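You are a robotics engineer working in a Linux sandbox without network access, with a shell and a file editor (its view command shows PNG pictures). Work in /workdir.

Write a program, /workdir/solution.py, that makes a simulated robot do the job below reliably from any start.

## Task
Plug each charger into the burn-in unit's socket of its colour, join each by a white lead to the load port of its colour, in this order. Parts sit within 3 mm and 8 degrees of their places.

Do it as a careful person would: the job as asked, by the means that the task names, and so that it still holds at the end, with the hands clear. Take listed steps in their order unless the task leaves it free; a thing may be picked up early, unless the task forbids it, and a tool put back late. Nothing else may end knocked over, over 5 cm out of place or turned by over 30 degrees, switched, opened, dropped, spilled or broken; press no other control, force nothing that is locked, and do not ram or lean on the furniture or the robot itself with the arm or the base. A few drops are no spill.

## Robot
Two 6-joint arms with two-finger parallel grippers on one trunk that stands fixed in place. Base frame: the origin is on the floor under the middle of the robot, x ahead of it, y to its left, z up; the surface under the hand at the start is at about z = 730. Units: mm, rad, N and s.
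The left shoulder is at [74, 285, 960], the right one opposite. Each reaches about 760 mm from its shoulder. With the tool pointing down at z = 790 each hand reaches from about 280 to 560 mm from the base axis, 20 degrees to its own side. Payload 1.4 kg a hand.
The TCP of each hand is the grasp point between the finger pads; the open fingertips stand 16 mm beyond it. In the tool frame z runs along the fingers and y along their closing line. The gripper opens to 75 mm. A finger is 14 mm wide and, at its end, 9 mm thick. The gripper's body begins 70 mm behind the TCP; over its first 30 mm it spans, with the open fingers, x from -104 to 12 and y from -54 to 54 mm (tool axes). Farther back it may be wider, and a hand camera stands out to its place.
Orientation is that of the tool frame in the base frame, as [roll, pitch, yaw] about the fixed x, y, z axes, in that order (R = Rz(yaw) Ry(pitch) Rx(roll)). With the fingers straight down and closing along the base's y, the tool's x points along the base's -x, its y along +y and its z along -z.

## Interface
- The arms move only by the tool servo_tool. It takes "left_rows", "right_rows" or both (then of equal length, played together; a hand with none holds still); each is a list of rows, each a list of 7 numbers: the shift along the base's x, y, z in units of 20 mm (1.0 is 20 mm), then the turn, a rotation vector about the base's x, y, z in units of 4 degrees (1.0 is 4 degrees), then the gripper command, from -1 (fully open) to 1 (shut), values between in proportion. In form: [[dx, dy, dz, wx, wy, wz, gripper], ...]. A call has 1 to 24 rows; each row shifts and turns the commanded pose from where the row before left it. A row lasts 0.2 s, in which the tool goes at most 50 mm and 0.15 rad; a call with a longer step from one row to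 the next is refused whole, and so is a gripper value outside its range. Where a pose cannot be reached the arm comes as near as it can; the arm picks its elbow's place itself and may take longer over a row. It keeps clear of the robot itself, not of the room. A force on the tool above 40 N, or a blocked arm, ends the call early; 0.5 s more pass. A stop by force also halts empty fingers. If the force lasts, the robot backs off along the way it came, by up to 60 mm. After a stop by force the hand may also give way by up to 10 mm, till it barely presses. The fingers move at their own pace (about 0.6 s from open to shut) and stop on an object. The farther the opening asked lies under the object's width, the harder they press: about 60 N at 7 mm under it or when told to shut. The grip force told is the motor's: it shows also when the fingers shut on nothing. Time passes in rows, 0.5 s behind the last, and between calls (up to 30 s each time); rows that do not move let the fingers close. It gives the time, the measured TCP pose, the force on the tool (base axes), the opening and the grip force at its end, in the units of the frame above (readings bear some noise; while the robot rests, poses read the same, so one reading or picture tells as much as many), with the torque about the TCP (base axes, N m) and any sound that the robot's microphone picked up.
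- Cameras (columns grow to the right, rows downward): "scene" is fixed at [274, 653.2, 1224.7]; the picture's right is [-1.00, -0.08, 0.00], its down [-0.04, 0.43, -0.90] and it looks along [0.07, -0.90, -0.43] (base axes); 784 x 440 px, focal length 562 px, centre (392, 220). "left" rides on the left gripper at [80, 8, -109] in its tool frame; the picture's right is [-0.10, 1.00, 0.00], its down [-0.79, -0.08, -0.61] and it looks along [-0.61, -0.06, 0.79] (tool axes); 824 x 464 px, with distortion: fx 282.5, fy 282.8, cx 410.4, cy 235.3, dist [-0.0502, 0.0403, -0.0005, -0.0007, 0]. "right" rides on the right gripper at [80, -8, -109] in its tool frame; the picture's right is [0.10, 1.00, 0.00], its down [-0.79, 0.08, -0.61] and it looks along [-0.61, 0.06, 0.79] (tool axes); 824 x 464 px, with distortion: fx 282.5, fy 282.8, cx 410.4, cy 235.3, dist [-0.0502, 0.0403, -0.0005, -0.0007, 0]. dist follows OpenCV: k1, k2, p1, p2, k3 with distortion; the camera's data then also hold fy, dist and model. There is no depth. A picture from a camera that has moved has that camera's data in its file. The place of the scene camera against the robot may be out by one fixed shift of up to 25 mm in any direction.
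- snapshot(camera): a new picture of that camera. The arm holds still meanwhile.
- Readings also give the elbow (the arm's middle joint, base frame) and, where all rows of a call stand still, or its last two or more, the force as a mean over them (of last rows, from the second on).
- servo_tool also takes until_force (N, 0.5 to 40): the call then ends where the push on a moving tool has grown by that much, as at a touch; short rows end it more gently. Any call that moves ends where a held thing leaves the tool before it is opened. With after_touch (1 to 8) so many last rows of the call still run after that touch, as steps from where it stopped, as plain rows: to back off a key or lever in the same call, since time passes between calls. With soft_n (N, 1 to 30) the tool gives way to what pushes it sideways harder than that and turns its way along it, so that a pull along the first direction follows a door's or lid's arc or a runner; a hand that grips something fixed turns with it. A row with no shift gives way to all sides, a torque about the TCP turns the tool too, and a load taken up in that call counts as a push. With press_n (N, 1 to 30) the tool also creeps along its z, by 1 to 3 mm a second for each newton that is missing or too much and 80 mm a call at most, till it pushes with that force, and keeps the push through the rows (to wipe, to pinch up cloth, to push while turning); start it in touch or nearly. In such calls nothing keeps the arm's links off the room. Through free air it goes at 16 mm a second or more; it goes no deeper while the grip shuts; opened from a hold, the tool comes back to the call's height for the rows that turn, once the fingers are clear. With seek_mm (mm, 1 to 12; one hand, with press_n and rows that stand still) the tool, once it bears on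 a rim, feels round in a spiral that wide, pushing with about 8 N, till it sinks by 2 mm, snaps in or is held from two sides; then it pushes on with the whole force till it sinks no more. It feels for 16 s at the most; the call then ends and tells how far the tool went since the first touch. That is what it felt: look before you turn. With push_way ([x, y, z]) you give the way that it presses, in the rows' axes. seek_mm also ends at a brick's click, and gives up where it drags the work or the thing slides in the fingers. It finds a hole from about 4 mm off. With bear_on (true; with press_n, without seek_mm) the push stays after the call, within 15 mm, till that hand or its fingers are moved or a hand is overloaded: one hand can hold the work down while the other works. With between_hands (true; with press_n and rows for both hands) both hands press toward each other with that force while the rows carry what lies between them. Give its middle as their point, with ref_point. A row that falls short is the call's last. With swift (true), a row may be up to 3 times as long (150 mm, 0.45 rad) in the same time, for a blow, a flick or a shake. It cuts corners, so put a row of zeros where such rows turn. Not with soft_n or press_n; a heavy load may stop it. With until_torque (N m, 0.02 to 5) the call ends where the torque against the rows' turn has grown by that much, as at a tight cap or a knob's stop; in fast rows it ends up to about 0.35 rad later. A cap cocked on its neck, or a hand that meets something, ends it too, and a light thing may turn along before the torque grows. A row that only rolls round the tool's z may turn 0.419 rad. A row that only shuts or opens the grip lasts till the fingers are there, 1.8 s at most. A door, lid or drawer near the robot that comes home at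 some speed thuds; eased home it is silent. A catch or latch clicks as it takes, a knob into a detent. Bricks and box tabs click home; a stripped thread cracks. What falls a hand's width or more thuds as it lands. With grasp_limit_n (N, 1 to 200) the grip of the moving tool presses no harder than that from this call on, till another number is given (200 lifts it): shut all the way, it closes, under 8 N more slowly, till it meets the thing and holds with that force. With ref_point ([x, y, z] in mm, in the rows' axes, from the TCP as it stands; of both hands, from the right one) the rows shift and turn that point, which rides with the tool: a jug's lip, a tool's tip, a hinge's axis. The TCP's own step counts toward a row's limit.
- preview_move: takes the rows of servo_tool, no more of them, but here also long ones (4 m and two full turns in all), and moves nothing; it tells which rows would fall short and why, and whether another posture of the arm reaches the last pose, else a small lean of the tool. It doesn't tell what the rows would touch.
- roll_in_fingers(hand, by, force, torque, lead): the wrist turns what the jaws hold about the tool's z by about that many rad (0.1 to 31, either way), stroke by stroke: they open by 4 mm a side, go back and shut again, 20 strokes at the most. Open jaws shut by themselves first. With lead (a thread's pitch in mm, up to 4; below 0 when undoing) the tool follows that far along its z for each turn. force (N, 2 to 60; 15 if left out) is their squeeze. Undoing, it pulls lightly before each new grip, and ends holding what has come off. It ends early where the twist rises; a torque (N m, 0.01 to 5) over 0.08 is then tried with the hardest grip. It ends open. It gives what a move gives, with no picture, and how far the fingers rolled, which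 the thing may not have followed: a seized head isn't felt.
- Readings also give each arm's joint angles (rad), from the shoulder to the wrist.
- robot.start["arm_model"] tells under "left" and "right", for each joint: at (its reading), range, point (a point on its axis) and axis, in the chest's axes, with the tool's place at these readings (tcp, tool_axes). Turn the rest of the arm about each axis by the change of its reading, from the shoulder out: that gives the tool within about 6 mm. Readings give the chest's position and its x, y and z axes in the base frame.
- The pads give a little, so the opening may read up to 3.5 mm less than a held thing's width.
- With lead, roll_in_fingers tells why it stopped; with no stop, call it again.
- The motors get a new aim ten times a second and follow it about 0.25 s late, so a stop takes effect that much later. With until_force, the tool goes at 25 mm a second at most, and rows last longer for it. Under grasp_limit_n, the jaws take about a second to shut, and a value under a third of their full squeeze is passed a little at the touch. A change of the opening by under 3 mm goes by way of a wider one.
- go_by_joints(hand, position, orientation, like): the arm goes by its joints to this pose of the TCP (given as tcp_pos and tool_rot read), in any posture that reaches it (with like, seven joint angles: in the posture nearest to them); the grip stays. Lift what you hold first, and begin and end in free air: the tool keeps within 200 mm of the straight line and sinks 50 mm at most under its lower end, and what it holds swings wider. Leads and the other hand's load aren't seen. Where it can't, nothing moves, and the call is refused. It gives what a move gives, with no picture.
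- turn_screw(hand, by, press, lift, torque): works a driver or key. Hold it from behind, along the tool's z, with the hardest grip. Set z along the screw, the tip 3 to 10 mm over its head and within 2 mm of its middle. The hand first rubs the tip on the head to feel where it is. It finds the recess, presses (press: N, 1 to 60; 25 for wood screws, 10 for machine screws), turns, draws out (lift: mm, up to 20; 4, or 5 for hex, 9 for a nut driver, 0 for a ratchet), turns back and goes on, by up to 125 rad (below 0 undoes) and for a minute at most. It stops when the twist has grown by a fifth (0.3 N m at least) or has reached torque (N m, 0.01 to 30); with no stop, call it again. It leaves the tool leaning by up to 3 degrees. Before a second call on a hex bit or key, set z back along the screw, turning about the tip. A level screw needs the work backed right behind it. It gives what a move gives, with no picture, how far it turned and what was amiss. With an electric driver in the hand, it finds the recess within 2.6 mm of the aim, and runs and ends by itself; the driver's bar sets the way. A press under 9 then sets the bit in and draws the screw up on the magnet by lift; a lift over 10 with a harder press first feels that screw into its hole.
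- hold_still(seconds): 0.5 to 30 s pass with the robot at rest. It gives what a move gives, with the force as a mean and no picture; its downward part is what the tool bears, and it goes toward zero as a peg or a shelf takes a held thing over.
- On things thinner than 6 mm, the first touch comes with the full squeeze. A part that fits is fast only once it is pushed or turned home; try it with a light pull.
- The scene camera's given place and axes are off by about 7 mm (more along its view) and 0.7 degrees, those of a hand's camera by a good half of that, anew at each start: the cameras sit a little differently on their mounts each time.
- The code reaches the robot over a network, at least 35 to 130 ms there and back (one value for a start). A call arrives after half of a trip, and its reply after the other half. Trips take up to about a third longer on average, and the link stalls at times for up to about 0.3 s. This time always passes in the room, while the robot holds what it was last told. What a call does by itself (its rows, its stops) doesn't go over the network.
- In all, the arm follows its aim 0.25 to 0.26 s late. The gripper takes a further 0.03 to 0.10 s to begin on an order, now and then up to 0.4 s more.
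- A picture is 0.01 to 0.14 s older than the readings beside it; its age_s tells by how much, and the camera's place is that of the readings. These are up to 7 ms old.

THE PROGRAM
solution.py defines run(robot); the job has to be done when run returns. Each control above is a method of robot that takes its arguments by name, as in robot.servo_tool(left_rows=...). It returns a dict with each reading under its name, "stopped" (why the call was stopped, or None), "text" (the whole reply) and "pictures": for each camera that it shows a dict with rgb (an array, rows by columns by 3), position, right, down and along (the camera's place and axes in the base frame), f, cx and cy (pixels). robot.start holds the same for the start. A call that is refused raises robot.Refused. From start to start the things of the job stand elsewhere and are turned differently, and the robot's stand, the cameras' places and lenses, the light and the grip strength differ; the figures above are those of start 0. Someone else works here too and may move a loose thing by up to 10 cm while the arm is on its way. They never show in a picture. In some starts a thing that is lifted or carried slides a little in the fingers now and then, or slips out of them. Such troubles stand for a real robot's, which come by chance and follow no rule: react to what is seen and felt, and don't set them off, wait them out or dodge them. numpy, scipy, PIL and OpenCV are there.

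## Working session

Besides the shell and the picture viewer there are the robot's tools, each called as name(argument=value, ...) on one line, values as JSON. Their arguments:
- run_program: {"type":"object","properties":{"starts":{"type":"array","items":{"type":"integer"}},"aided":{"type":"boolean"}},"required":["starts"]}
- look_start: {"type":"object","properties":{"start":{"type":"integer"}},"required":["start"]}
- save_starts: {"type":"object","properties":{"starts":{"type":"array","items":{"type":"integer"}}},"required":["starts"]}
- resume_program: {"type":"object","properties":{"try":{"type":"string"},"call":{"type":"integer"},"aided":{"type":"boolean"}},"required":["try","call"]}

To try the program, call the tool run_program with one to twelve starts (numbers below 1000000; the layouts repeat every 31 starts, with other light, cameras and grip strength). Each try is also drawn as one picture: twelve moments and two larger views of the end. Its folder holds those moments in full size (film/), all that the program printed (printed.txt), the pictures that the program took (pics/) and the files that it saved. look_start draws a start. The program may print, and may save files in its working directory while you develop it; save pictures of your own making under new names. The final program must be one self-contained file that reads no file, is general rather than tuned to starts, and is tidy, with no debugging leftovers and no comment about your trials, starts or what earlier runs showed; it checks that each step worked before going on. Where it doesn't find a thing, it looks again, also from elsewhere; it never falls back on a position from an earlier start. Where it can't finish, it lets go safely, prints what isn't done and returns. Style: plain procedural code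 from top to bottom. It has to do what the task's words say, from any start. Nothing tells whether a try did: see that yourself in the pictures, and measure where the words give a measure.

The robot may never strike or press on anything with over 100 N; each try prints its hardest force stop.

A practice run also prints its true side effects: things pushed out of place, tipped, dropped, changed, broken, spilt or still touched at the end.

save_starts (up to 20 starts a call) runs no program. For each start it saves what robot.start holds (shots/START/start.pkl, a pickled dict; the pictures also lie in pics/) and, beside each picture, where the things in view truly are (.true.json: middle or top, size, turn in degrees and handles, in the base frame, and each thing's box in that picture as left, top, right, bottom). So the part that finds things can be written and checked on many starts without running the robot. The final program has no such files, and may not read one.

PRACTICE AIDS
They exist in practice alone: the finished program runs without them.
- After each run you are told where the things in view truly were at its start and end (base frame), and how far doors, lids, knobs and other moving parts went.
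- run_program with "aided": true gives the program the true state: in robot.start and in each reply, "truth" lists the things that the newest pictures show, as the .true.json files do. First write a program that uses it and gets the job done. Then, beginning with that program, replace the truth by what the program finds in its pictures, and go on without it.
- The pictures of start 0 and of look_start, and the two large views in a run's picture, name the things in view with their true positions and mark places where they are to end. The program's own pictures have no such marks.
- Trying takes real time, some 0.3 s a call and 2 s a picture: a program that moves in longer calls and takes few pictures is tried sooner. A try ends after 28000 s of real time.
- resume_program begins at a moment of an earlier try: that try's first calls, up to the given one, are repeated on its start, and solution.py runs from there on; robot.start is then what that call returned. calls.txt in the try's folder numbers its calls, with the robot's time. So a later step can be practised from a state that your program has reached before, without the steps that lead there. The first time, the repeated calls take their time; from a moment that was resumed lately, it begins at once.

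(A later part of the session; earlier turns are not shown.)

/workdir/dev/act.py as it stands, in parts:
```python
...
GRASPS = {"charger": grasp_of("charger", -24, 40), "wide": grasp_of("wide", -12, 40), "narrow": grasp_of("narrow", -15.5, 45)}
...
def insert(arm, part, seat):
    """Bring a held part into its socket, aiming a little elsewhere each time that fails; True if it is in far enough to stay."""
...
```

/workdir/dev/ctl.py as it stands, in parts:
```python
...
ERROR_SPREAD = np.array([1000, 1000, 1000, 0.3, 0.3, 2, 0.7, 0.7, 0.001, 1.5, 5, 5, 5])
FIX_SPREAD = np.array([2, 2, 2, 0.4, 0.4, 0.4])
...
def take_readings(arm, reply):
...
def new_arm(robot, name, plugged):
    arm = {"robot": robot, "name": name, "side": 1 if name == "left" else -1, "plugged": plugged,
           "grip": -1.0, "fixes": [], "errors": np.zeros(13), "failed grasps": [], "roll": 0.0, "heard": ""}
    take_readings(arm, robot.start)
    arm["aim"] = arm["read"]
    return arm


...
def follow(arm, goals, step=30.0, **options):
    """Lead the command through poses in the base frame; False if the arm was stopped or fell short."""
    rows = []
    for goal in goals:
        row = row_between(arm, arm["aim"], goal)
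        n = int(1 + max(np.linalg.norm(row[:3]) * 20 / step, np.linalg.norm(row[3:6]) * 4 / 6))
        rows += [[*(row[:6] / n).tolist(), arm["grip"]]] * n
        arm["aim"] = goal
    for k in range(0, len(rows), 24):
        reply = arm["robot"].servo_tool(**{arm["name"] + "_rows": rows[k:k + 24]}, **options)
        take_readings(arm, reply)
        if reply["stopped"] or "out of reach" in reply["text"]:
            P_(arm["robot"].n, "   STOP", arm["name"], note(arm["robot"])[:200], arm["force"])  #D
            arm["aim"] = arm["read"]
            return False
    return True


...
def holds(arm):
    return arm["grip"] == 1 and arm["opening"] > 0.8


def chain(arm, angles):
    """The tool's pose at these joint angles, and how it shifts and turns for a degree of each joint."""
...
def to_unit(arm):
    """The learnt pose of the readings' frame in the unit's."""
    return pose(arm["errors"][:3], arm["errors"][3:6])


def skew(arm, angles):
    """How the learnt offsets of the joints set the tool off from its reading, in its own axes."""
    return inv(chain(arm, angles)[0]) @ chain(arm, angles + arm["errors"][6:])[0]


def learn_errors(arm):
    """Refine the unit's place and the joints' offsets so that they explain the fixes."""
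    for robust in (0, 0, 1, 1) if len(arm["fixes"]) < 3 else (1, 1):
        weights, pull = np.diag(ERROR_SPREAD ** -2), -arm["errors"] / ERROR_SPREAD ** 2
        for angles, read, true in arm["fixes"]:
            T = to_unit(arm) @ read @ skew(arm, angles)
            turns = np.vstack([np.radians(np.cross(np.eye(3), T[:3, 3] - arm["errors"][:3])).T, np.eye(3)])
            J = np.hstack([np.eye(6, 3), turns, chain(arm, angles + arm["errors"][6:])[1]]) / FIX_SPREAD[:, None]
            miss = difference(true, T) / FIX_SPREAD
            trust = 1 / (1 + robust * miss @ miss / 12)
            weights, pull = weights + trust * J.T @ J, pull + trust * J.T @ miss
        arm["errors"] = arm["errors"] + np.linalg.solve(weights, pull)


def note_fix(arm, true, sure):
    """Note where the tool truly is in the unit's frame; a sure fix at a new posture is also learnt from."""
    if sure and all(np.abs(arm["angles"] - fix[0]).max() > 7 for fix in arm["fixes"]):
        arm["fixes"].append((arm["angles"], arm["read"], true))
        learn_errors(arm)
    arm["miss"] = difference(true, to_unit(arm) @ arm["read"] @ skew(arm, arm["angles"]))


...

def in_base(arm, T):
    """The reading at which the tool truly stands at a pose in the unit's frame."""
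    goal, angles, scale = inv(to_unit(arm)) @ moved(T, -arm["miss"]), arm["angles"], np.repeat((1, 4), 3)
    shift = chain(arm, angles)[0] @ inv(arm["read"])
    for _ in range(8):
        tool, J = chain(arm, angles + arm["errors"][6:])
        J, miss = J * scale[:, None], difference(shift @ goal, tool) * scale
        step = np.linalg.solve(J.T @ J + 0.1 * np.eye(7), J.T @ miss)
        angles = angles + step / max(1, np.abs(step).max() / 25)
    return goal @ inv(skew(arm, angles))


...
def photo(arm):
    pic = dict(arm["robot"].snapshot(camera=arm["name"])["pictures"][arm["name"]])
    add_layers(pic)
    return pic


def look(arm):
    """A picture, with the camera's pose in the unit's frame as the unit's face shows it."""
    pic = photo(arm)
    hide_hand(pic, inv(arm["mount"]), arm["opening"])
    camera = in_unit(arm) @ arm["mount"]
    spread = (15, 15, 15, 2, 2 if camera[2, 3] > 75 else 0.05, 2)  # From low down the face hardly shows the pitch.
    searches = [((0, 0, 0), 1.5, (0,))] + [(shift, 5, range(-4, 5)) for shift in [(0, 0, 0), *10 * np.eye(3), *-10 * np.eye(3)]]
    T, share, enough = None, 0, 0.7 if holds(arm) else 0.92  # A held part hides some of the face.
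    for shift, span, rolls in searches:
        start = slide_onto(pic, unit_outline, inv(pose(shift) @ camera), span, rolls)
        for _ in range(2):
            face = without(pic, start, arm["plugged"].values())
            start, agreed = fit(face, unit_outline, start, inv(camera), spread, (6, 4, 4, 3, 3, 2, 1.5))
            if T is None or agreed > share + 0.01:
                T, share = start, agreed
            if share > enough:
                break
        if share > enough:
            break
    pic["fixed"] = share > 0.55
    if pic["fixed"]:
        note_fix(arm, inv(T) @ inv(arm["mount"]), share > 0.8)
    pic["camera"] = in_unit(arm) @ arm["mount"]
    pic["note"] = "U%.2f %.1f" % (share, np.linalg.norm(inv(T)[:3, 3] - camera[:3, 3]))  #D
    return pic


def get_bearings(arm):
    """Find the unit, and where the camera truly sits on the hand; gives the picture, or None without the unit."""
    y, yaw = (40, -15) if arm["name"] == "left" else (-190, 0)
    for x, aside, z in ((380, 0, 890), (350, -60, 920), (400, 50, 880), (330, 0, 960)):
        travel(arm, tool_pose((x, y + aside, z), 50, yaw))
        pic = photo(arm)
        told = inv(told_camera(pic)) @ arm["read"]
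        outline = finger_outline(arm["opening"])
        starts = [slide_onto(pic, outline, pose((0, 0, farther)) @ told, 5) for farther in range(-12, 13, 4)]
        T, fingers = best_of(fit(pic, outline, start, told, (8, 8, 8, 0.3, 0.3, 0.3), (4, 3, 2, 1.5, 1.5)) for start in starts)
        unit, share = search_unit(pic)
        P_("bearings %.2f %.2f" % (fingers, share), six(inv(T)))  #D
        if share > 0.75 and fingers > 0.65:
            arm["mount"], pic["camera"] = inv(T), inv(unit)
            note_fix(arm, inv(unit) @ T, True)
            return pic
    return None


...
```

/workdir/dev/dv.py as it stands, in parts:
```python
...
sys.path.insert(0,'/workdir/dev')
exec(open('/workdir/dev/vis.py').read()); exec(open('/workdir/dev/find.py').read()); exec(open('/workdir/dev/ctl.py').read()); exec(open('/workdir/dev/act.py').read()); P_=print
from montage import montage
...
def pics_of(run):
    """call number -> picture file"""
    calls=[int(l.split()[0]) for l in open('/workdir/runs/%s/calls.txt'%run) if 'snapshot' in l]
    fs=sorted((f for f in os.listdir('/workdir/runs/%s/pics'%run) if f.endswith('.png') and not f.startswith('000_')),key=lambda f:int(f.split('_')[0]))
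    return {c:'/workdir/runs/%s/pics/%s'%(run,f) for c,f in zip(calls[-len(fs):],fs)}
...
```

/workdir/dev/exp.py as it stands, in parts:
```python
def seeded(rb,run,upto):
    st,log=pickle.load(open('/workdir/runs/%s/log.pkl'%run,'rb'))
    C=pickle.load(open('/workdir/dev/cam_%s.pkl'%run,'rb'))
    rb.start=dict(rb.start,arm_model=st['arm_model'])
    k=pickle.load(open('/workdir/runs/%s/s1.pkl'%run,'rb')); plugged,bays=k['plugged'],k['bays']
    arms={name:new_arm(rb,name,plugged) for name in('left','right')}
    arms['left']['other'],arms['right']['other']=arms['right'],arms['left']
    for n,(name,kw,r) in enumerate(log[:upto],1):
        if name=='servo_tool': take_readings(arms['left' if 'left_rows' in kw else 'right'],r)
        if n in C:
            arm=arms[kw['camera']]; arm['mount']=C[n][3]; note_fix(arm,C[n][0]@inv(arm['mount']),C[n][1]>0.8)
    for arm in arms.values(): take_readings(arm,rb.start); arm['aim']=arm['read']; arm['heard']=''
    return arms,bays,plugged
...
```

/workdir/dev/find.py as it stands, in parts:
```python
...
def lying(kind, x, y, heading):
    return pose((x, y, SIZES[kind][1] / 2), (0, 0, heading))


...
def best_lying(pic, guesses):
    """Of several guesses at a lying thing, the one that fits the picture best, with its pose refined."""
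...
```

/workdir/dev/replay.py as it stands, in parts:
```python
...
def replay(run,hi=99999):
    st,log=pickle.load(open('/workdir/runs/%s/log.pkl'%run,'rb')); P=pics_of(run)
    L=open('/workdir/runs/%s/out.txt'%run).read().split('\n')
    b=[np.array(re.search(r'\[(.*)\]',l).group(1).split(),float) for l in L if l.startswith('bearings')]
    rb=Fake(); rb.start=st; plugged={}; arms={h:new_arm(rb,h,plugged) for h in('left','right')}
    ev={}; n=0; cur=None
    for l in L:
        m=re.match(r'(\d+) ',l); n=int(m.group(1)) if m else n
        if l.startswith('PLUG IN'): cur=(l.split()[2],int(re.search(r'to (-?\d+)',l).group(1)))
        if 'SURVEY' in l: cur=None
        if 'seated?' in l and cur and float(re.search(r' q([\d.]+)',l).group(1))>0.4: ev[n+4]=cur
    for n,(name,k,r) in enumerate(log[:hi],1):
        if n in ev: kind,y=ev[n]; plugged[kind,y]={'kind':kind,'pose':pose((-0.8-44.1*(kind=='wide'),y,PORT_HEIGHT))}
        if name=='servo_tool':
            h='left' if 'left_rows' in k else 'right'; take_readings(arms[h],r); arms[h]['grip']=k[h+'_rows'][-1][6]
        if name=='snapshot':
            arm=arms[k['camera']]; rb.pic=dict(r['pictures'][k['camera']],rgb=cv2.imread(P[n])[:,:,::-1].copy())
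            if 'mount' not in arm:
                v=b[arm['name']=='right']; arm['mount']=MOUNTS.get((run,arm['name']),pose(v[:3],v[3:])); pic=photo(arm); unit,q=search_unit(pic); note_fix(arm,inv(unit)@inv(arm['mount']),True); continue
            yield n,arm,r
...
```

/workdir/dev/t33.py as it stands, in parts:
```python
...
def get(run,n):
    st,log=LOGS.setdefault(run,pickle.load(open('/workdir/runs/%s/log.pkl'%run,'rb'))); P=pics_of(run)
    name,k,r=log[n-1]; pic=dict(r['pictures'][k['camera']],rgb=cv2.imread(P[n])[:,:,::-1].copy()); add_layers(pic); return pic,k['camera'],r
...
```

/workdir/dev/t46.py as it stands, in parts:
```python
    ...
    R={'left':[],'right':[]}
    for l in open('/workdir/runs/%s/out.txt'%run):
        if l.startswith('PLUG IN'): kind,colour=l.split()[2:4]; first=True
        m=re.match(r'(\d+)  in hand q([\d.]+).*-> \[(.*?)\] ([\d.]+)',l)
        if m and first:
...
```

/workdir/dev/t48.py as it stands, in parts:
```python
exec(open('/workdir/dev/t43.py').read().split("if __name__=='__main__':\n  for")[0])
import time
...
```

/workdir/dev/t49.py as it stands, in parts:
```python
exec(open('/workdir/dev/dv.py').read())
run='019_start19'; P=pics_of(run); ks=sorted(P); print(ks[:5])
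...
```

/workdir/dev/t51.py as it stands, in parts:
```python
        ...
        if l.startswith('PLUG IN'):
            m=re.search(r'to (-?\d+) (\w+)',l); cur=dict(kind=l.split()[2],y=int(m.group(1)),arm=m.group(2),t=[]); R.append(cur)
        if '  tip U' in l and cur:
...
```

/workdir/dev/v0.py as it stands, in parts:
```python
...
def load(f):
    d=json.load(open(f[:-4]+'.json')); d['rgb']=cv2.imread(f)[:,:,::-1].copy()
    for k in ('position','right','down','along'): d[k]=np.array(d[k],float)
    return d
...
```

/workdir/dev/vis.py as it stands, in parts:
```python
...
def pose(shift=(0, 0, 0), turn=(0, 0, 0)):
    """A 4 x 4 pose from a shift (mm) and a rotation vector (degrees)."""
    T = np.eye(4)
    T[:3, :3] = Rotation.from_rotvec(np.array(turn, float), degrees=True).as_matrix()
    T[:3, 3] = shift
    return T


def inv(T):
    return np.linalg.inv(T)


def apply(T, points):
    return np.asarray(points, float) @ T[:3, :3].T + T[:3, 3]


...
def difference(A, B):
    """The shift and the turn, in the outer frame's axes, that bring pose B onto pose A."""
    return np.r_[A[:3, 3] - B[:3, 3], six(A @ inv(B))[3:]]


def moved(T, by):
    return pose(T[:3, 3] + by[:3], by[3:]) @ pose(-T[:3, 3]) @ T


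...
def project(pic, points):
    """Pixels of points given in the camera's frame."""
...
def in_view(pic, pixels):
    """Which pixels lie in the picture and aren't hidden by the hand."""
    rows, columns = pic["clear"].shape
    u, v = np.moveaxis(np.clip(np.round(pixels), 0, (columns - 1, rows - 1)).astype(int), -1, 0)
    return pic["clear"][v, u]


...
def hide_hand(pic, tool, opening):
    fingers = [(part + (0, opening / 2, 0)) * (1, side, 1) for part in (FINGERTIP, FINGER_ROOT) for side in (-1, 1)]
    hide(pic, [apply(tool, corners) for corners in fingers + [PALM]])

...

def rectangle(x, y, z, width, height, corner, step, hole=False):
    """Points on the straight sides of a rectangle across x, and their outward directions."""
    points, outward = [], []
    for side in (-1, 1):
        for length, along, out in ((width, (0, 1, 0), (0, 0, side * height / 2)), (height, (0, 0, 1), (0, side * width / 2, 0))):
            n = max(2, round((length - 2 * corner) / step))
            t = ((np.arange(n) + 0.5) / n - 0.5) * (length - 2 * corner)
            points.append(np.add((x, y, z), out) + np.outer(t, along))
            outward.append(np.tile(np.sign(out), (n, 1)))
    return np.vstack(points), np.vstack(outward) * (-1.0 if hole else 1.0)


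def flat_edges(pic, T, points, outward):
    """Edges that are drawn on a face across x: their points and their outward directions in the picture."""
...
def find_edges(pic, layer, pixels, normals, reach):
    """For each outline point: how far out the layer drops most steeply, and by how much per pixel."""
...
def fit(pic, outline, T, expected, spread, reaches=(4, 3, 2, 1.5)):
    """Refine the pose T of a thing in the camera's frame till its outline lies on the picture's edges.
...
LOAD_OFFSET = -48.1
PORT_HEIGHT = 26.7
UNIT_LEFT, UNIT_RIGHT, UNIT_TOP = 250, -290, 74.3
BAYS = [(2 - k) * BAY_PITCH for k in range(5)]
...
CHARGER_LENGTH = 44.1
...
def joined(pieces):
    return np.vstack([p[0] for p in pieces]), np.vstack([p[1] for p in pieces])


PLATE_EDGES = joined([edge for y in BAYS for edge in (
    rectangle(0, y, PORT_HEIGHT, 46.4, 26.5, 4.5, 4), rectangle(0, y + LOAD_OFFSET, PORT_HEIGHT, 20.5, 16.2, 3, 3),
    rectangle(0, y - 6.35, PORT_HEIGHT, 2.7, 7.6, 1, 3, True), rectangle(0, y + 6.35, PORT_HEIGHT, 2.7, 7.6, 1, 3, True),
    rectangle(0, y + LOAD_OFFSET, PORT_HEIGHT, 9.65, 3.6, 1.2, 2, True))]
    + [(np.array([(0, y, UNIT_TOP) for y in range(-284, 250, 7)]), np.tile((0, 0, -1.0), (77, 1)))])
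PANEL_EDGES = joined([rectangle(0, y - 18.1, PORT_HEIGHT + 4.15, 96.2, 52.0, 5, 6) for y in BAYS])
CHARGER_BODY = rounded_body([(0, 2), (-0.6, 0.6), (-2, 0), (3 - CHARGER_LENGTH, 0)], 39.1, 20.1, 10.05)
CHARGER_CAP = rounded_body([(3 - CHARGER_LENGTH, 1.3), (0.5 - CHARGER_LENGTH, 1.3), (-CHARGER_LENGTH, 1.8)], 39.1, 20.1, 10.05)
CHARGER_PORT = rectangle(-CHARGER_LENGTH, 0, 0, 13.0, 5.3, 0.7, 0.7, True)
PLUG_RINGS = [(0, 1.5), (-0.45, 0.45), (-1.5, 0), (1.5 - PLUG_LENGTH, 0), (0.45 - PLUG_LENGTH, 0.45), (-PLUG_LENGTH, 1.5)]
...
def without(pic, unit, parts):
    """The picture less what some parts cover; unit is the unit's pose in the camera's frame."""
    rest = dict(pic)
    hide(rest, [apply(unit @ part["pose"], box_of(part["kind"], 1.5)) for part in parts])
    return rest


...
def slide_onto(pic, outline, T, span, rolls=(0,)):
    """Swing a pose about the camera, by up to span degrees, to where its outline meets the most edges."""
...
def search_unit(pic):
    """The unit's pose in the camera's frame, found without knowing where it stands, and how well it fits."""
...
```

View /workdir/dev/m.png

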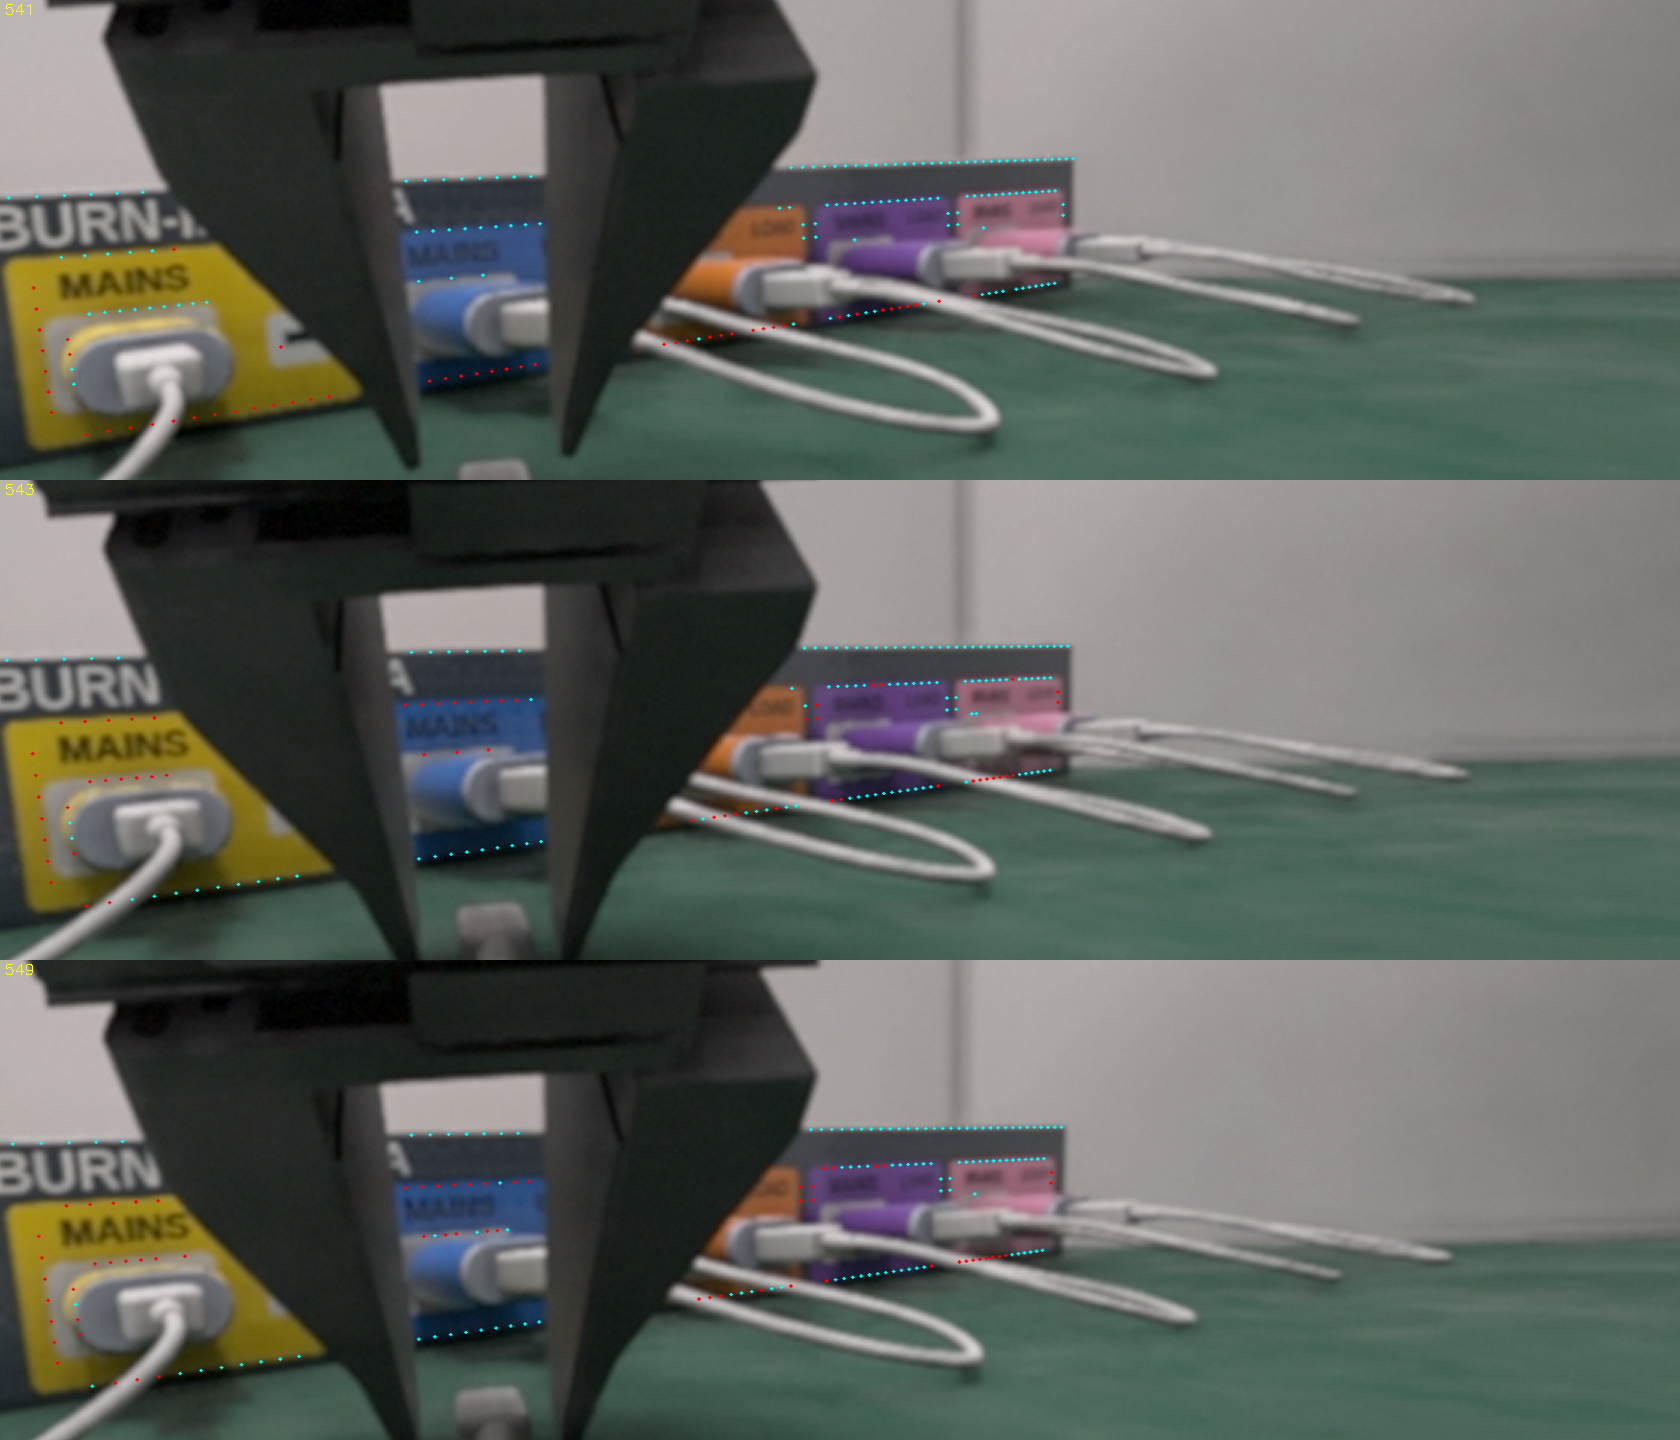

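```bash
cd /workdir; cat > dev/t52.py <<'E'
import sys
exec(open('/workdir/dev/t33.py').read().split("if __name__")[0])
# measure the ends of the unit's face in well-fitted pictures
for run in ('020_start13','020_start36','020_start39'):
  C=pickle.load(open('/workdir/dev/cam_%s.pkl'%run,'rb')); out={'L':[],'R':[]}
  for n,(cam,q,d,M,op,nf,miss) in list(C.items())[::3]:
    if q<0.85: continue
    pic,h,r=get(run,n); hide_hand(pic,inv(M),op); T=inv(cam)
    for k,y,s in (('L',250,1),('R',-290,-1)):
        z=np.arange(10,70,10.); X=np.c_[0*z,y+0*z,z]; X,N=flat_edges(pic,T,X,np.tile((0,s,0.),(len(z),1)))
        p=project(pic,apply(T,X)); sh,dr=find_edges(pic,'dark',p,N,6)
        mm=sh/np.abs(np.sum((project(pic,apply(T,X+(0,1,0)))-p)*N,1))
        if in_view(pic,p).all(): out[k].append((n,cam[:3,3].round(),(y+s*mm).round(1),dr.round()))
  for k in out:
    for o in out[k][::max(1,len(out[k])//6)]: print(run,k,*o)
E
python dev/t52.py
```

```text
020_start13 L 7 [-325.   81.  252.] [250.3 249.9 250.6 250.1 250.7 250.7] [17. 16. 45. 22. 22. 17.]
020_start13 L 74 [-215.   44.  113.] [245.5 245.4 251.  250.3 250.8 251.1] [ 0.  0. 23.  6. 25. 39.]
020_start13 L 163 [-330.   79.  257.] [250.6 250.8 250.7 250.6 250.9 250.6] [16. 18. 34. 21. 21. 24.]
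020_start13 L 318 [-326.   81.  255.] [250.4 250.7 250.6 251.2 250.8 250.5] [17. 17. 52. 21. 19. 17.]
020_start13 L 394 [-221.  -12.  111.] [252.4 251.  250.1 250.6 250.6 250.6] [ 1. 10. 16. 42. 36. 37.]
020_start13 L 448 [-221.  101.  106.] [255.3 245.4 250.6 250.9 251.1 251.1] [ 2. 10. 38. 43. 43. 41.]
020_start13 L 508 [-172.   88.  113.] [254.8 247.7 250.4 250.4 250.1 250.4] [ 1.  2. 24. 14. 23. 36.]
020_start13 R 7 [-325.   81.  252.] [-286.3 -286.6 -286.3 -286.4 -286.4 -286.3] [10.  9. 14. 11. 37. 45.]
020_start13 R 103 [-325. -115.  257.] [-287.7 -287.6 -286.3 -287.2 -287.1 -286.9] [ 5.  3. 14.  8. 15. 12.]
020_start13 R 184 [-325.   79.  255.] [-286.5 -286.4 -286.3 -286.4 -286.2 -286.3] [ 9.  9. 17. 13. 36. 47.]
020_start13 R 237 [-185. -266.   92.] [-287.4 -287.3 -287.2 -287.5 -287.6 -287.5] [10. 32. 10. 34. 41. 51.]
020_start13 R 288 [-324.   77.  256.] [-297.1 -285.5 -285.8 -286.3 -286.  -286.3] [ 6. 11. 13. 13. 40. 43.]
020_start13 R 341 [-325.   81.  257.] [-296.1 -286.3 -286.6 -286.9 -286.9 -287.1] [ 3.  8. 15. 12. 32. 41.]
020_start13 R 458 [-279.  284.  160.] [-297.8 -271.7 -286.  -285.7 -285.6 -285.3] [46. 14. 43. 40. 47. 48.]
020_start36 L 8 [-363.   82.  246.] [250.2 250.3 250.3 250.6 250.6 250.3] [21. 25. 37. 26. 36. 18.]
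020_start36 L 92 [-166.   96.   63.] [250.3 250.5 250.9 250.9 251.  251.1] [29. 29. 22. 42. 51. 55.]
020_start36 L 203 [-213.   27.  111.] [244.4 245.1 250.5 250.6 250.8 251. ] [ 0.  1. 24. 48. 38. 46.]
020_start36 L 310 [-365.   79.  251.] [250.3 250.2 250.1 250.2 250.4 250. ] [26. 26. 36. 23. 26. 17.]
020_start36 L 436 [-200.   96.   72.] [249.2 246.6 250.8 251.  251.  251. ] [19.  1. 38. 41. 42. 50.]
020_start36 L 502 [-363.   79.  249.] [251.  250.3 250.7 250.6 250.3 250.1] [22. 20. 36. 30. 30. 22.]
020_start36 L 572 [-160.  149.   57.] [247.4 251.5 251.4 251.5 251.5 251.6] [ 1.  5. 53. 58. 58. 59.]
020_start36 R 8 [-363.   82.  246.] [-286.5 -286.5 -286.4 -286.3 -286.4 -286.4] [11. 12. 20. 15. 48. 54.]
020_start36 R 62 [-165. -116.   60.] [-290.7 -291.2 -290.9 -290.1 -290.5 -287.7] [ 1.  1.  1.  1.  1. 47.]
020_start36 R 232 [-368. -118.  252.] [-296.9 -288.2 -286.6 -287.4 -287.1 -286.3] [ 7.  4. 11. 15. 15.  7.]
020_start36 R 295 [-221. -116.  128.] [-289.7 -286.8 -286.4 -286.2 -286.7 -286.9] [ 3. 15. 24. 11. 46. 47.]
020_start36 R 351 [-157. -161.   57.] [-286.9 -291.1 -289.9 -289.5 -291.5 -292.1] [18.  3.  1.  1.  1.  1.]
020_start36 R 428 [-351.   65.   46.] [-287.1 -290.9 -289.7 -287.2 -287.3 -287.2] [43. 20. 10. 48. 45. 52.]
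020_start36 R 557 [-367. -115.  249.] [-293.5 -287.7 -286.8 -287.1 -287.1 -286.8] [ 7.  7. 11. 13. 20. 13.]
020_start39 L 8 [-366.   80.  246.] [250.3 249.6 249.9 250.1 250.  250.1] [14. 15. 19. 23. 17. 13.]
020_start39 L 102 [-267. -136.   71.] [250.2 250.3 250.2 250.5 250.5 250.8] [21. 35. 31. 32. 32. 32.]
020_start39 L 185 [-237.   38.   70.] [250.2 250.1 250.5 250.5 250.5 250.9] [19. 16. 27. 33. 31. 38.]
020_start39 L 366 [-367.   75.  253.] [250.6 250.5 250.5 250.5 250.3 250.3] [22. 19. 30. 17. 15. 15.]
020_start39 L 435 [-175.   46.   61.] [251.3 247.6 246.3 250.3 250.5 250.6] [ 1.  1.  0. 37. 34. 33.]
020_start39 L 477 [-152.   -1.   63.] [253.1 253.6 247.9 250.2 250.5 250.6] [ 2.  3.  2. 34. 34. 43.]
020_start39 L 526 [-367.   75.  254.] [249.2 249.  249.6 249.1 249.1 248.6] [19. 18. 28. 14. 17. 16.]
020_start39 R 8 [-366.   80.  246.] [-286.2 -286.4 -286.6 -286.6 -286.6 -286.2] [ 8. 10. 16. 11. 36. 40.]
020_start39 R 56 [-165. -117.   61.] [-289.4 -288.6 -289.3 -290.  -289.6 -287.5] [ 2.  1.  1.  1.  1. 43.]
020_start39 R 131 [-368.   77.  253.] [-286.2 -286.5 -286.3 -286.  -286.2 -286.3] [ 9. 11. 16. 11. 36. 41.]
020_start39 R 275 [-213. -219.  108.] [-287.4 -287.1 -287.3 -287.2 -287.2 -287.2] [ 6. 26. 14. 27. 40. 39.]
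020_start39 R 321 [-228. -115.  129.] [-291.2 -286.5 -286.4 -286.  -287.  -286.9] [ 3. 11. 18.  9. 25. 26.]
020_start39 R 366 [-367.   75.  253.] [-299.  -286.1 -286.  -285.7 -285.8 -286.1] [ 5. 11. 17. 11. 37. 45.]
020_start39 R 526 [-367.   75.  254.] [-298.5 -286.3 -286.7 -285.9 -286.3 -286.3] [ 3. 10. 15. 11. 38. 41.]/workdir/dev/t52.py:12: RuntimeWarning: divide by zero encountered in divide
  mm=sh/np.abs(np.sum((project(pic,apply(T,X+(0,1,0)))-p)*N,1))
```

```bash
cd /workdir; cp dev/vis.py dev/old/vis20.py 2>/dev/null; python - <<'E'
import pickle
st,log=pickle.load(open('/workdir/runs/020_start34/log.pkl','rb'))
for t in log[615][2]['truth']: print(t)
E
grep -n "" runs/020_start34/printed.txt | head; ls runs/020_start34
```

```text
{'name': 'yellow charger', 'centre': [556.0, 96.0, 757.0], 'size': [38.0, 20.0, 60.0], 'yaw': -91.0, 'tilt': 91, 'foot_top_z': [746.0, 768.0]}
{'name': 'blue charger', 'centre': [556.0, -8.0, 757.0], 'size': [38.0, 20.0, 60.0], 'yaw': -90.0, 'tilt': 89, 'foot_top_z': [747.0, 768.0]}
{'name': 'orange charger', 'centre': [555.0, -112.0, 757.0], 'size': [38.0, 20.0, 60.0], 'yaw': -90.0, 'tilt': 89, 'foot_top_z': [747.0, 768.0]}
{'name': 'purple charger', 'centre': [556.0, -216.0, 757.0], 'size': [38.0, 20.0, 60.0], 'yaw': -90.0, 'tilt': 90, 'foot_top_z': [747.0, 767.0]}
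{'name': 'pink charger', 'centre': [556.0, -320.0, 757.0], 'size': [38.0, 20.0, 60.0], 'yaw': -90.0, 'tilt': 89, 'foot_top_z': [747.0, 768.0]}
{'name': 'white lead', 'centre': [459.0, 49.0, 743.0], 'corners': [[480.0, 96.0, 749.0], [418.0, 50.0, 733.0], [434.0, 12.0, 736.0], [535.0, 47.0, 757.0]], 'top_z': 757.0}
{'name': 'wide usb plug', 'centre': [501.0, 95.0, 750.0], 'size': [17.0, 11.0, 45.0], 'yaw': -93.0, 'tilt': 91, 'foot_top_z': [743.0, 756.0]}
{'name': 'narrow usb plug', 'centre': [555.0, 48.0, 757.0], 'size': [13.0, 10.0, 42.0], 'yaw': -89.0, 'tilt': 90, 'foot_top_z': [752.0, 762.0]}
{'name': 'white lead', 'centre': [460.0, -47.0, 745.0], 'corners': [[491.0, -7.0, 759.0], [421.0, -35.0, 738.0], [431.0, -77.0, 733.0], [536.0, -56.0, 757.0]], 'top_z': 759.0}
{'name': 'wide usb plug', 'centre': [511.0, -7.0, 758.0], 'size': [17.0, 11.0, 45.0], 'yaw': -90.0, 'tilt': 89, 'foot_top_z': [752.0, 764.0]}
{'name': 'narrow usb plug', 'centre': [555.0, -56.0, 757.0], 'size': [13.0, 10.0, 42.0], 'yaw': -90.0, 'tilt': 90, 'foot_top_z': [752.0, 762.0]}
{'name': 'white lead', 'centre': [460.0, -150.0, 745.0], 'corners': [[491.0, -111.0, 758.0], [421.0, -137.0, 737.0], [427.0, -177.0, 733.0], [536.0, -160.0, 758.0]], 'top_z': 758.0}
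{'name': 'wide usb plug', 'centre': [512.0, -111.0, 758.0], 'size': [17.0, 11.0, 45.0], 'yaw': -90.0, 'tilt': 90, 'foot_top_z': [752.0, 763.0]}
{'name': 'narrow usb plug', 'centre': [555.0, -160.0, 757.0], 'size': [13.0, 10.0, 42.0], 'yaw': -90.0, 'tilt': 89, 'foot_top_z': [752.0, 763.0]}
{'name': 'white lead', 'centre': [461.0, -256.0, 744.0], 'corners': [[492.0, -216.0, 756.0], [421.0, -244.0, 736.0], [431.0, -286.0, 734.0], [536.0, -264.0, 757.0]], 'top_z': 757.0}
{'name': 'wide usb plug', 'centre': [512.0, -216.0, 756.0], 'size': [17.0, 11.0, 45.0], 'yaw': -90.0, 'tilt': 92, 'foot_top_z': [750.0, 763.0]}
1:All five chargers are plugged in and joined to their load ports.
calls.txt
film
film.png
log.pkl
out.txt
pics
printed.txt
s1.pkl
solution.py
table01.pkl
table02.pkl
table03.pkl
table04.pkl
table05.pkl
table06.pkl
table07.pkl
table08.pkl
table09.pkl
table10.pkl
table11.pkl
table12.pkl
table13.pkl
table14.pkl
table15.pkl
table16.pkl
table17.pkl
table18.pkl
table19.pkl
table20.pkl
table21.pkl
table22.pkl
table23.pkl
table24.pkl
table25.pkl
```

```bash
cd /workdir; ls dev/old | tr '\n' ' '; python - <<'E'
import re
p='/workdir/dev/vis.py'; s=open(p).read()
s=s.replace('''    for side in (-1, 1):
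        for length, along, out in ((width, (0, 1, 0), (0, 0, side * height / 2)), (height, (0, 0, 1), (0, side * width / 2, 0))):
            n = max(2, round((length - 2 * corner) / step))
''','''    for side in (-1, 1):
        for length, along, out in ((width, (0, 1, 0), (0, 0, side * height / 2)), (height, (0, 0, 1), (0, side * width / 2, 0))):
            n = max(2, round((length - 2 * corner) / min(step, length / 15 if along[2] else step)))
''') if 0 else s
s=s.replace('''def rectangle(x, y, z, width, height, corner, step, hole=False):
    """Points on the straight sides of a rectangle across x, and their outward directions."""
    points, outward = [], []
    for side in (-1, 1):
        for length, along, out in ((width, (0, 1, 0), (0, 0, side * height / 2)), (height, (0, 0, 1), (0, side * width / 2, 0))):
            n = max(2, round((length - 2 * corner) / step))
            t =''','''def rectangle(x, y, z, width, height, corner, steps, hole=False):
    """Points on the level and the upright sides of a rectangle across x, so many mm apart, and their outward directions."""
    points, outward = [], []
    for side in (-1, 1):
        for length, step, along, out in ((width, steps[0], (0, 1, 0), (0, 0, side * height / 2)),
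                                         (height, steps[1], (0, 0, 1), (0, side * width / 2, 0))):
            n = max(2, round((length - 2 * corner) / step))
            t =''')
s=s.replace('''    rectangle(0, y, PORT_HEIGHT, 46.4, 26.5, 4.5, 4), rectangle(0, y + LOAD_OFFSET, PORT_HEIGHT, 20.5, 16.2, 3, 3),
    rectangle(0, y - 6.35, PORT_HEIGHT, 2.7, 7.6, 1, 3, True), rectangle(0, y + 6.35, PORT_HEIGHT, 2.7, 7.6, 1, 3, True),
    rectangle(0, y + LOAD_OFFSET, PORT_HEIGHT, 9.65, 3.6, 1.2, 2, True))]
    + [(np.array([(0, y, UNIT_TOP) for y in range(-284, 250, 7)]), np.tile((0, 0, -1.0), (77, 1)))])
PANEL_EDGES = joined([rectangle(0, y - 18.1, PORT_HEIGHT + 4.15, 96.2, 52.0, 5, 6) for y in BAYS])
''','''    rectangle(0, y, PORT_HEIGHT, 46.4, 26.5, 4.5, (4, 3)), rectangle(0, y + LOAD_OFFSET, PORT_HEIGHT, 20.5, 16.2, 3, (3, 3)),
    rectangle(0, y - 6.35, PORT_HEIGHT, 2.7, 7.6, 1, (3, 3), True), rectangle(0, y + 6.35, PORT_HEIGHT, 2.7, 7.6, 1, (3, 3), True),
    rectangle(0, y + LOAD_OFFSET, PORT_HEIGHT, 9.65, 3.6, 1.2, (2, 2), True))]
    + [(np.array([(0, y, UNIT_TOP) for y in range(-284, 250, 7)]), np.tile((0, 0, -1.0), (77, 1)))])
PANEL_EDGES = joined([rectangle(0, y - 18.1, PORT_HEIGHT + 4.15, 96.2, 52.0, 5, (7, 2.5)) for y in BAYS]
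                     + [(np.linspace((0, y, 45), (0, y, 70), 12), np.tile((0, -np.sign(y), 0), (12, 1))) for y in (UNIT_LEFT, UNIT_RIGHT)])
''')
s=s.replace("UNIT_LEFT, UNIT_RIGHT, UNIT_TOP = 250, -290, 74.3","UNIT_LEFT, UNIT_RIGHT, UNIT_TOP = 250.5, -286.7, 74.3")
s=s.replace("rectangle(-CHARGER_LENGTH, 0, 0, 13.0, 5.3, 0.7, 0.7, True)","rectangle(-CHARGER_LENGTH, 0, 0, 13.0, 5.3, 0.7, (0.7, 0.7), True)")
open(p,'w').write(s)
p='/workdir/dev/ctl.py'; s=open(p).read()
a=s.index('def learn_errors'); b=s.index('def in_base')
s=s[:a]+'''def modelled(arm, angles, read):
    """Where the learnt errors put the tool in the unit's frame, and how it moves with each of them."""
    T = to_unit(arm) @ read @ skew(arm, angles)
    turns = np.vstack([np.radians(np.cross(np.eye(3), T[:3, 3] - arm["errors"][:3])).T, np.eye(3)])
    return T, np.hstack([np.eye(6, 3), turns, chain(arm, angles + arm["errors"][6:])[1]])


def learn_errors(arm, true):
    """Add a fix of the tool in the unit's frame, and refine the unit's place and the joints' offsets to explain all fixes."""
    arm["fixes"].append((arm["angles"], arm["read"], true))
    for robust in (0, 0, 1, 1) if len(arm["fixes"]) < 3 else (1, 1):
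        weights, pull = np.diag(ERROR_SPREAD ** -2), -arm["errors"] / ERROR_SPREAD ** 2
        for angles, read, true in arm["fixes"]:
            T, J = modelled(arm, angles, read)
            J, miss = J / FIX_SPREAD[:, None], difference(true, T) / FIX_SPREAD
            trust = 1 / (1 + robust * miss @ miss / 12)
            weights, pull = weights + trust * J.T @ J, pull + trust * J.T @ miss
        arm["doubt"] = np.linalg.inv(weights)
        arm["errors"] = arm["errors"] + arm["doubt"] @ pull


def in_unit(arm):
    """Where the tool truly is in the unit's frame."""
    return moved(to_unit(arm) @ arm["read"] @ skew(arm, arm["angles"]), arm["miss"])


'''+s[b:]
a=s.index('def look('); b=s.index('def get_bearings')
s=s[:a]+'''def face_prior(arm):
    """The unit's pose in the camera's frame by the arm's readings, and by how much that may be out."""
    T, J = modelled(arm, arm["angles"], arm["read"])
    turn = np.sqrt(np.diag(J @ arm["doubt"] @ J.T))[3:]
    return inv(T @ arm["mount"]), np.r_[15, 15, 15, K_[0] * np.hypot(turn, K_[1:])]


K_ = np.array([0.5, 0.3, 0.1, 0.3])


def look(arm):
    """A picture, with the camera's pose in the unit's frame as the unit's face shows it."""
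    pic = photo(arm)
    hide_hand(pic, inv(arm["mount"]), arm["opening"])
    camera = in_unit(arm) @ arm["mount"]
    searches = [((0, 0, 0), 1, (0,))] + [(shift, 5, range(-4, 5)) for shift in [(0, 0, 0), *10 * np.eye(3), *-10 * np.eye(3)]]
    T, share, enough = None, 0, 0.7 if holds(arm) else 0.85  # A held part hides some of the face.
    for shift, span, rolls in searches:
        start = slide_onto(pic, unit_outline, inv(pose(shift) @ camera), span, rolls)
        face = without(pic, start, arm["plugged"].values())
        for _ in range(2):
            start, agreed = fit(face, unit_outline, start, *face_prior(arm), (6, 4, 4, 3, 3, 2, 1.5))
            if T is None or agreed > share + 0.02:
                T, share = start, agreed
            if share > enough:
                break
        if share > enough:
            break
    if share > 0.8 and all(np.abs(arm["angles"] - fix[0]).max() > 7 for fix in arm["fixes"]):
        spread = (15, 15, 15, 2, 2 if camera[2, 3] > 75 else 0.05, 2)  # From low down the face hardly shows the pitch.
        learn_errors(arm, inv(fit(face, unit_outline, T, T, spread, (2, 1.5))[0]) @ inv(arm["mount"]))
        T = fit(face, unit_outline, T, *face_prior(arm), (2, 1.5))[0]
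    pic["fixed"] = share > 0.55
    if pic["fixed"]:
        arm["miss"] = difference(inv(T) @ inv(arm["mount"]), modelled(arm, arm["angles"], arm["read"])[0])
    pic["camera"] = in_unit(arm) @ arm["mount"]
    pic["note"] = "U%.2f %.1f" % (share, np.linalg.norm(inv(T)[:3, 3] - camera[:3, 3]))  #D
    return pic


'''+s[b:]
s=s.replace("            note_fix(arm, inv(unit) @ T, True)\n","            learn_errors(arm, inv(unit) @ T)\n")
s=s.replace('"errors": np.zeros(13), "failed','"errors": np.zeros(13), "miss": np.zeros(6),\n           "failed')
open(p,'w').write(s)
E
cat > dev/bench.py <<'E'
import sys,re; sys.path.insert(0,'/workdir/dev')
var=sys.argv[1]
src=open('/workdir/dev/dv.py').read()
if var=='old':
    for f in('vis','find','ctl','act'): src=src.replace('/workdir/dev/%s.py'%f,'/workdir/dev/old/%s20.py'%f)
exec(src)
if ',' in var: K_[:]=eval(var)
import time
np.set_printoptions(precision=1)
class Fake:
    def snapshot(s,camera): return {'pictures':{camera:s.pic}}
def replay(run,hands,hi=760):
    st,log=pickle.load(open('/workdir/runs/%s/log.pkl'%run,'rb')); P=pics_of(run)
    L=open('/workdir/runs/%s/out.txt'%run).read().split('\n')
    b=[np.array(re.search(r'\[(.*)\]',l).group(1).split(),float) for l in L if l.startswith('bearings')]
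    rb=Fake(); rb.start=st; plugged={}; arms={h:new_arm(rb,h,plugged) for h in('left','right')}
    ev={}; n=0; cur=None; tips={}
    for l in L:
        m=re.match(r'(\d+) ',l); n=int(m.group(1)) if m else n
        if l.startswith('PLUG IN'): cur=(l.split()[2],int(re.search(r'to (-?\d+)',l).group(1))); held=None
        if 'SURVEY' in l: cur=None
        if 'PUSH AG' in l: held=None
        if ' in hand' in l: v=np.array(re.search(r'-> \[(.*?)\]',l).group(1).split(),float); held=inv(GRASPS[cur[0]])@pose(v[:3],v[3:])
        if '  tip U' in l and held is not None: tips[n]=(cur,held)
        if 'seated?' in l and cur and float(re.search(r' q([\d.]+)',l).group(1))>0.4: ev[n+4]=cur
    ch=[t['centre'] for e in log[215:400] for t in e[2].get('truth',[]) if t['name']=='orange charger' and t['centre'][2]>750]
    O=np.median(ch,0); O=np.array([520 if O[0]<530 else 570,O[1],730])
    for n,(name,k,r) in enumerate(log[:hi],1):
        if n in ev: kind,y=ev[n]; plugged[kind,y]={'kind':kind,'pose':pose((-0.8-44.1*(kind=='wide'),y,PORT_HEIGHT))}
        if name=='servo_tool':
            h='left' if 'left_rows' in k else 'right'; take_readings(arms[h],r); arms[h]['grip']=k[h+'_rows'][-1][6]
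        if name=='snapshot' and k['camera'][0] in hands:
            arm=arms[k['camera']]; rb.pic=dict(r['pictures'][k['camera']],rgb=cv2.imread(P[n])[:,:,::-1].copy())
            if 'mount' not in arm:
                v=b[arm['name']=='right']; arm['mount']=pose(v[:3],v[3:]); pic=photo(arm); unit,q=search_unit(pic)
                note_fix(arm,inv(unit)@inv(arm['mount']),True) if var=='old' else learn_errors(arm,inv(unit)@inv(arm['mount'])); continue
            yield n,arm,r,tips.get(n),O
CEN={'charger':-14.0,'wide':-13.5,'narrow':-14.5}
if __name__=='__main__':
  for a in sys.argv[2:]:
    s,hands=a.split(':'); run='020_start'+s; G={}; R={}; t0=time.time(); k=0; Q=[]
    for n,arm,r,tip,O in replay(run,hands):
        pic=look(arm); q=float(pic['note'][1:5]); cam=pic['camera']; Q.append(q); h=arm['name'][0]
        R[n]=(cam,q,None,arm['mount'],arm['opening'],len(arm['fixes']),arm['miss'])
        if tip:
            (kind,y),held=tip; est=apply(in_unit(arm)@held,(CEN[kind],0,0))
            ts=[np.array(t['centre'])-O for t in r.get('truth',[]) if kind in t['name']]
            if ts:
                t=min(ts,key=lambda t:np.linalg.norm(t-est))
                if np.linalg.norm(t-est)<25: G.setdefault((h,'tip',kind[0]+('Y' if y>150 and kind!='charger' else '')),[]).append(est-t)
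        elif cam[2,3]>190:
            k+=1
            if k%3==0:
              for t in r.get('truth',[]):
                if 'usb' in t['name'] and t['centre'][2]<737 and t['tilt']==90:
                    kind=t['name'].split()[0]; T=lying(kind,*(np.array(t['centre'])-O)[:2],t['yaw']+90)@pose((-CEN[kind],0,0))
                    if not in_view(pic,project(pic,apply(inv(cam)@T,np.linspace((-40,0,0),(15,0,0),8)))).all(): continue
                    th=best_lying(pic,[{'kind':kind,'pose':T@pose((-12.5,0,0))}])
                    if th['share']>0.7: G.setdefault((h,'survey',''),[]).append((th['pose']-T)[:3,3])
        elif not holds(arm) and cam[0,3]<-215 and len(arm['fixes'])>4: G.setdefault((h,'pickmiss',''),[]).append(arm['miss'][:3])
    pickle.dump(R,open('/workdir/dev/cam_%s.pkl'%run,'wb'))
    print(var,a,'%ds'%(time.time()-t0),'q',np.percentile(Q,[0,10,50])*100)
    for g in sorted(G): print('   ',*g,len(G[g]),np.mean(G[g],0),np.std(G[g],0),flush=True)
E
export OMP_NUM_THREADS=1; python dev/bench.py old 34:l 42:l 19:lr 32:r > dev/o1.txt 2>&1 & python dev/bench.py new 34:l 42:l 19:lr 32:r > dev/o2.txt 2>&1; wait; paste <(cut -c1-75 dev/o1.txt | awk '{printf "%-76s\n",$0}') dev/o2.txt
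```

```text
act.py act15.py act16.py act17.py act20.py ctl.py ctl15.py ctl16.py ctl17.py ctl20.py find.py find15.py find16.py find17.py find20.py vis.py vis15.py vis16.py vis17.py vis20.py old 34:l 160s q [62.  69.  75.5]                                            	new 34:l 162s q [52.  68.5 76.5]
    l pickmiss  24 [ 1.3 -0.9  3.9] [2.1 1.4 3.3]                           	    l pickmiss  24 [ 0.5 -1.   1. ] [0.8 1.  1. ]
    l tip c 10 [-4.2  0.  -0.9] [0.6 0.1 0.2]                               	    l tip c 10 [-6.9  0.6 -0. ] [1.1 0.2 0.2]
    l tip nY 3 [-2.7  0.3  0.6] [2.1 0.7 0.2]                               	    l tip nY 3 [ 0.4 -0.5 -0.2] [1.1 0.5 0.3]
    l tip wY 12 [-7.7  1.2  1.5] [3.3 0.5 1.1]                              	    l tip wY 12 [ 0.9 -0.1 -1.8] [3.  0.5 0.9]
old 42:l 70s q [63.  70.5 80.5]                                             	new 42:l 62s q [62.  75.5 82.5]
    l pickmiss  20 [-2.2  1.7 -1.1] [4.1 1.9 2.2]                           	    l pickmiss  20 [-0.   0.3 -0.6] [1.1 0.7 1.2]
    l tip c 6 [-2.3 -0.   0.1] [0.4 0.4 0.2]                                	    l tip c 6 [-4.9  0.6  0.9] [1.1 0.5 0.2]
    l tip nY 4 [-2.6 -0.6  0.9] [1.8 0.7 0.3]                               	    l tip nY 4 [-2.4 -0.2  0.5] [1.  0.5 0.1]
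    l tip wY 3 [ 0.5  0.1 -2.1] [0.3 0.1 0.4]                               	    l tip wY 3 [-1.7  0.4 -0.7] [1.1 0.2 0.5]
old 19:lr 221s q [70. 77. 93.]                                              	new 19:lr 186s q [65.  73.  89.5]
    l pickmiss  8 [-1.5 -0.7  0.7] [1.6 0.7 0.3]                            	    l pickmiss  14 [-1.2 -1.1  0.4] [0.7 0.7 0.4]
    l tip c 7 [-1.5  0.5  0.3] [0.2 0.3 0.2]                                	    l tip c 7 [-2.6  0.8  0.5] [0.6 0.4 0.2]
    l tip wY 5 [ 0.5 -0.2 -1.3] [0.3 0.3 0.2]                               	    l tip wY 5 [-0.5 -0.1 -1. ] [0.6 0.3 0.2]
    r pickmiss  43 [ 0.7  0.7 -0.6] [1.  1.4 1.1]                           	    r pickmiss  43 [ 0.2  1.1 -0. ] [0.6 1.4 0.7]
    r survey  59 [0.7 0.4 0. ] [0.7 1.1 0. ]                                	    r survey  62 [-0.3 -0.1  0. ] [0.6 0.8 0. ]
    r tip c 25 [-1.5 -0.4 -0.2] [0.4 0.3 0.4]                               	    r tip c 25 [-1.4 -0.2 -0.1] [0.4 0.4 0.3]
    r tip n 23 [-0.1 -0.  -0.8] [0.3 0.3 0.4]                               	    r tip n 23 [-0.5  0.1 -0.7] [0.4 0.3 0.4]
    r tip w 12 [ 0.2 -0.2 -1.4] [0.6 0.3 0.8]                               	    r tip w 12 [ 0.1  0.2 -1.1] [0.8 0.4 0.4]
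old 32:r 105s q [17.  83.9 95. ]                                            	new 32:r 87s q [70. 79. 94.]
    r pickmiss  52 [ 0.4  0.3 -0.4] [0.9 1.1 1. ]                           	    r pickmiss  52 [0.4 0.6 0.1] [0.7 1.3 0.8]
    r survey  75 [-0.2 -0.3  0. ] [0.6 0.5 0. ]                             	    r survey  75 [-0.4 -0.6  0. ] [0.5 0.5 0. ]
    r tip c 27 [-0.9 -0.2 -0.6] [0.5 0.3 0.5]                               	    r tip c 27 [-0.8 -0.1 -0.5] [0.5 0.4 0.5]
    r tip n 12 [ 0.4 -0.2 -0.8] [0.3 0.1 0.3]                               	    r tip n 12 [-0.1 -0.  -0.7] [0.8 0.1 0.3]
    r tip nY 3 [-0.9  0.1 -0.3] [0.2 0.2 0.1]                               	    r tip nY 3 [-0.1  0.2 -0.2] [0.4 0.3 0.1]
    r tip w 11 [-0.6 -0.  -1.2] [0.3 0.4 0.6]                               	    r tip w 11 [-0.5  0.3 -0.7] [0.3 0.6 0.4]
    r tip wY 5 [-3.7 -0.  -0.7] [0.5 0.3 0.4]                               	    r tip wY 5 [-0.2  0.2  0.5] [0.8 0.3 0.3]
 	
 [ 0.6  1.6  2.4  6.9]] 71:0.99/7 105:0.95/6 113:0.98/6 141:0.99/7 152:0.98 	
```

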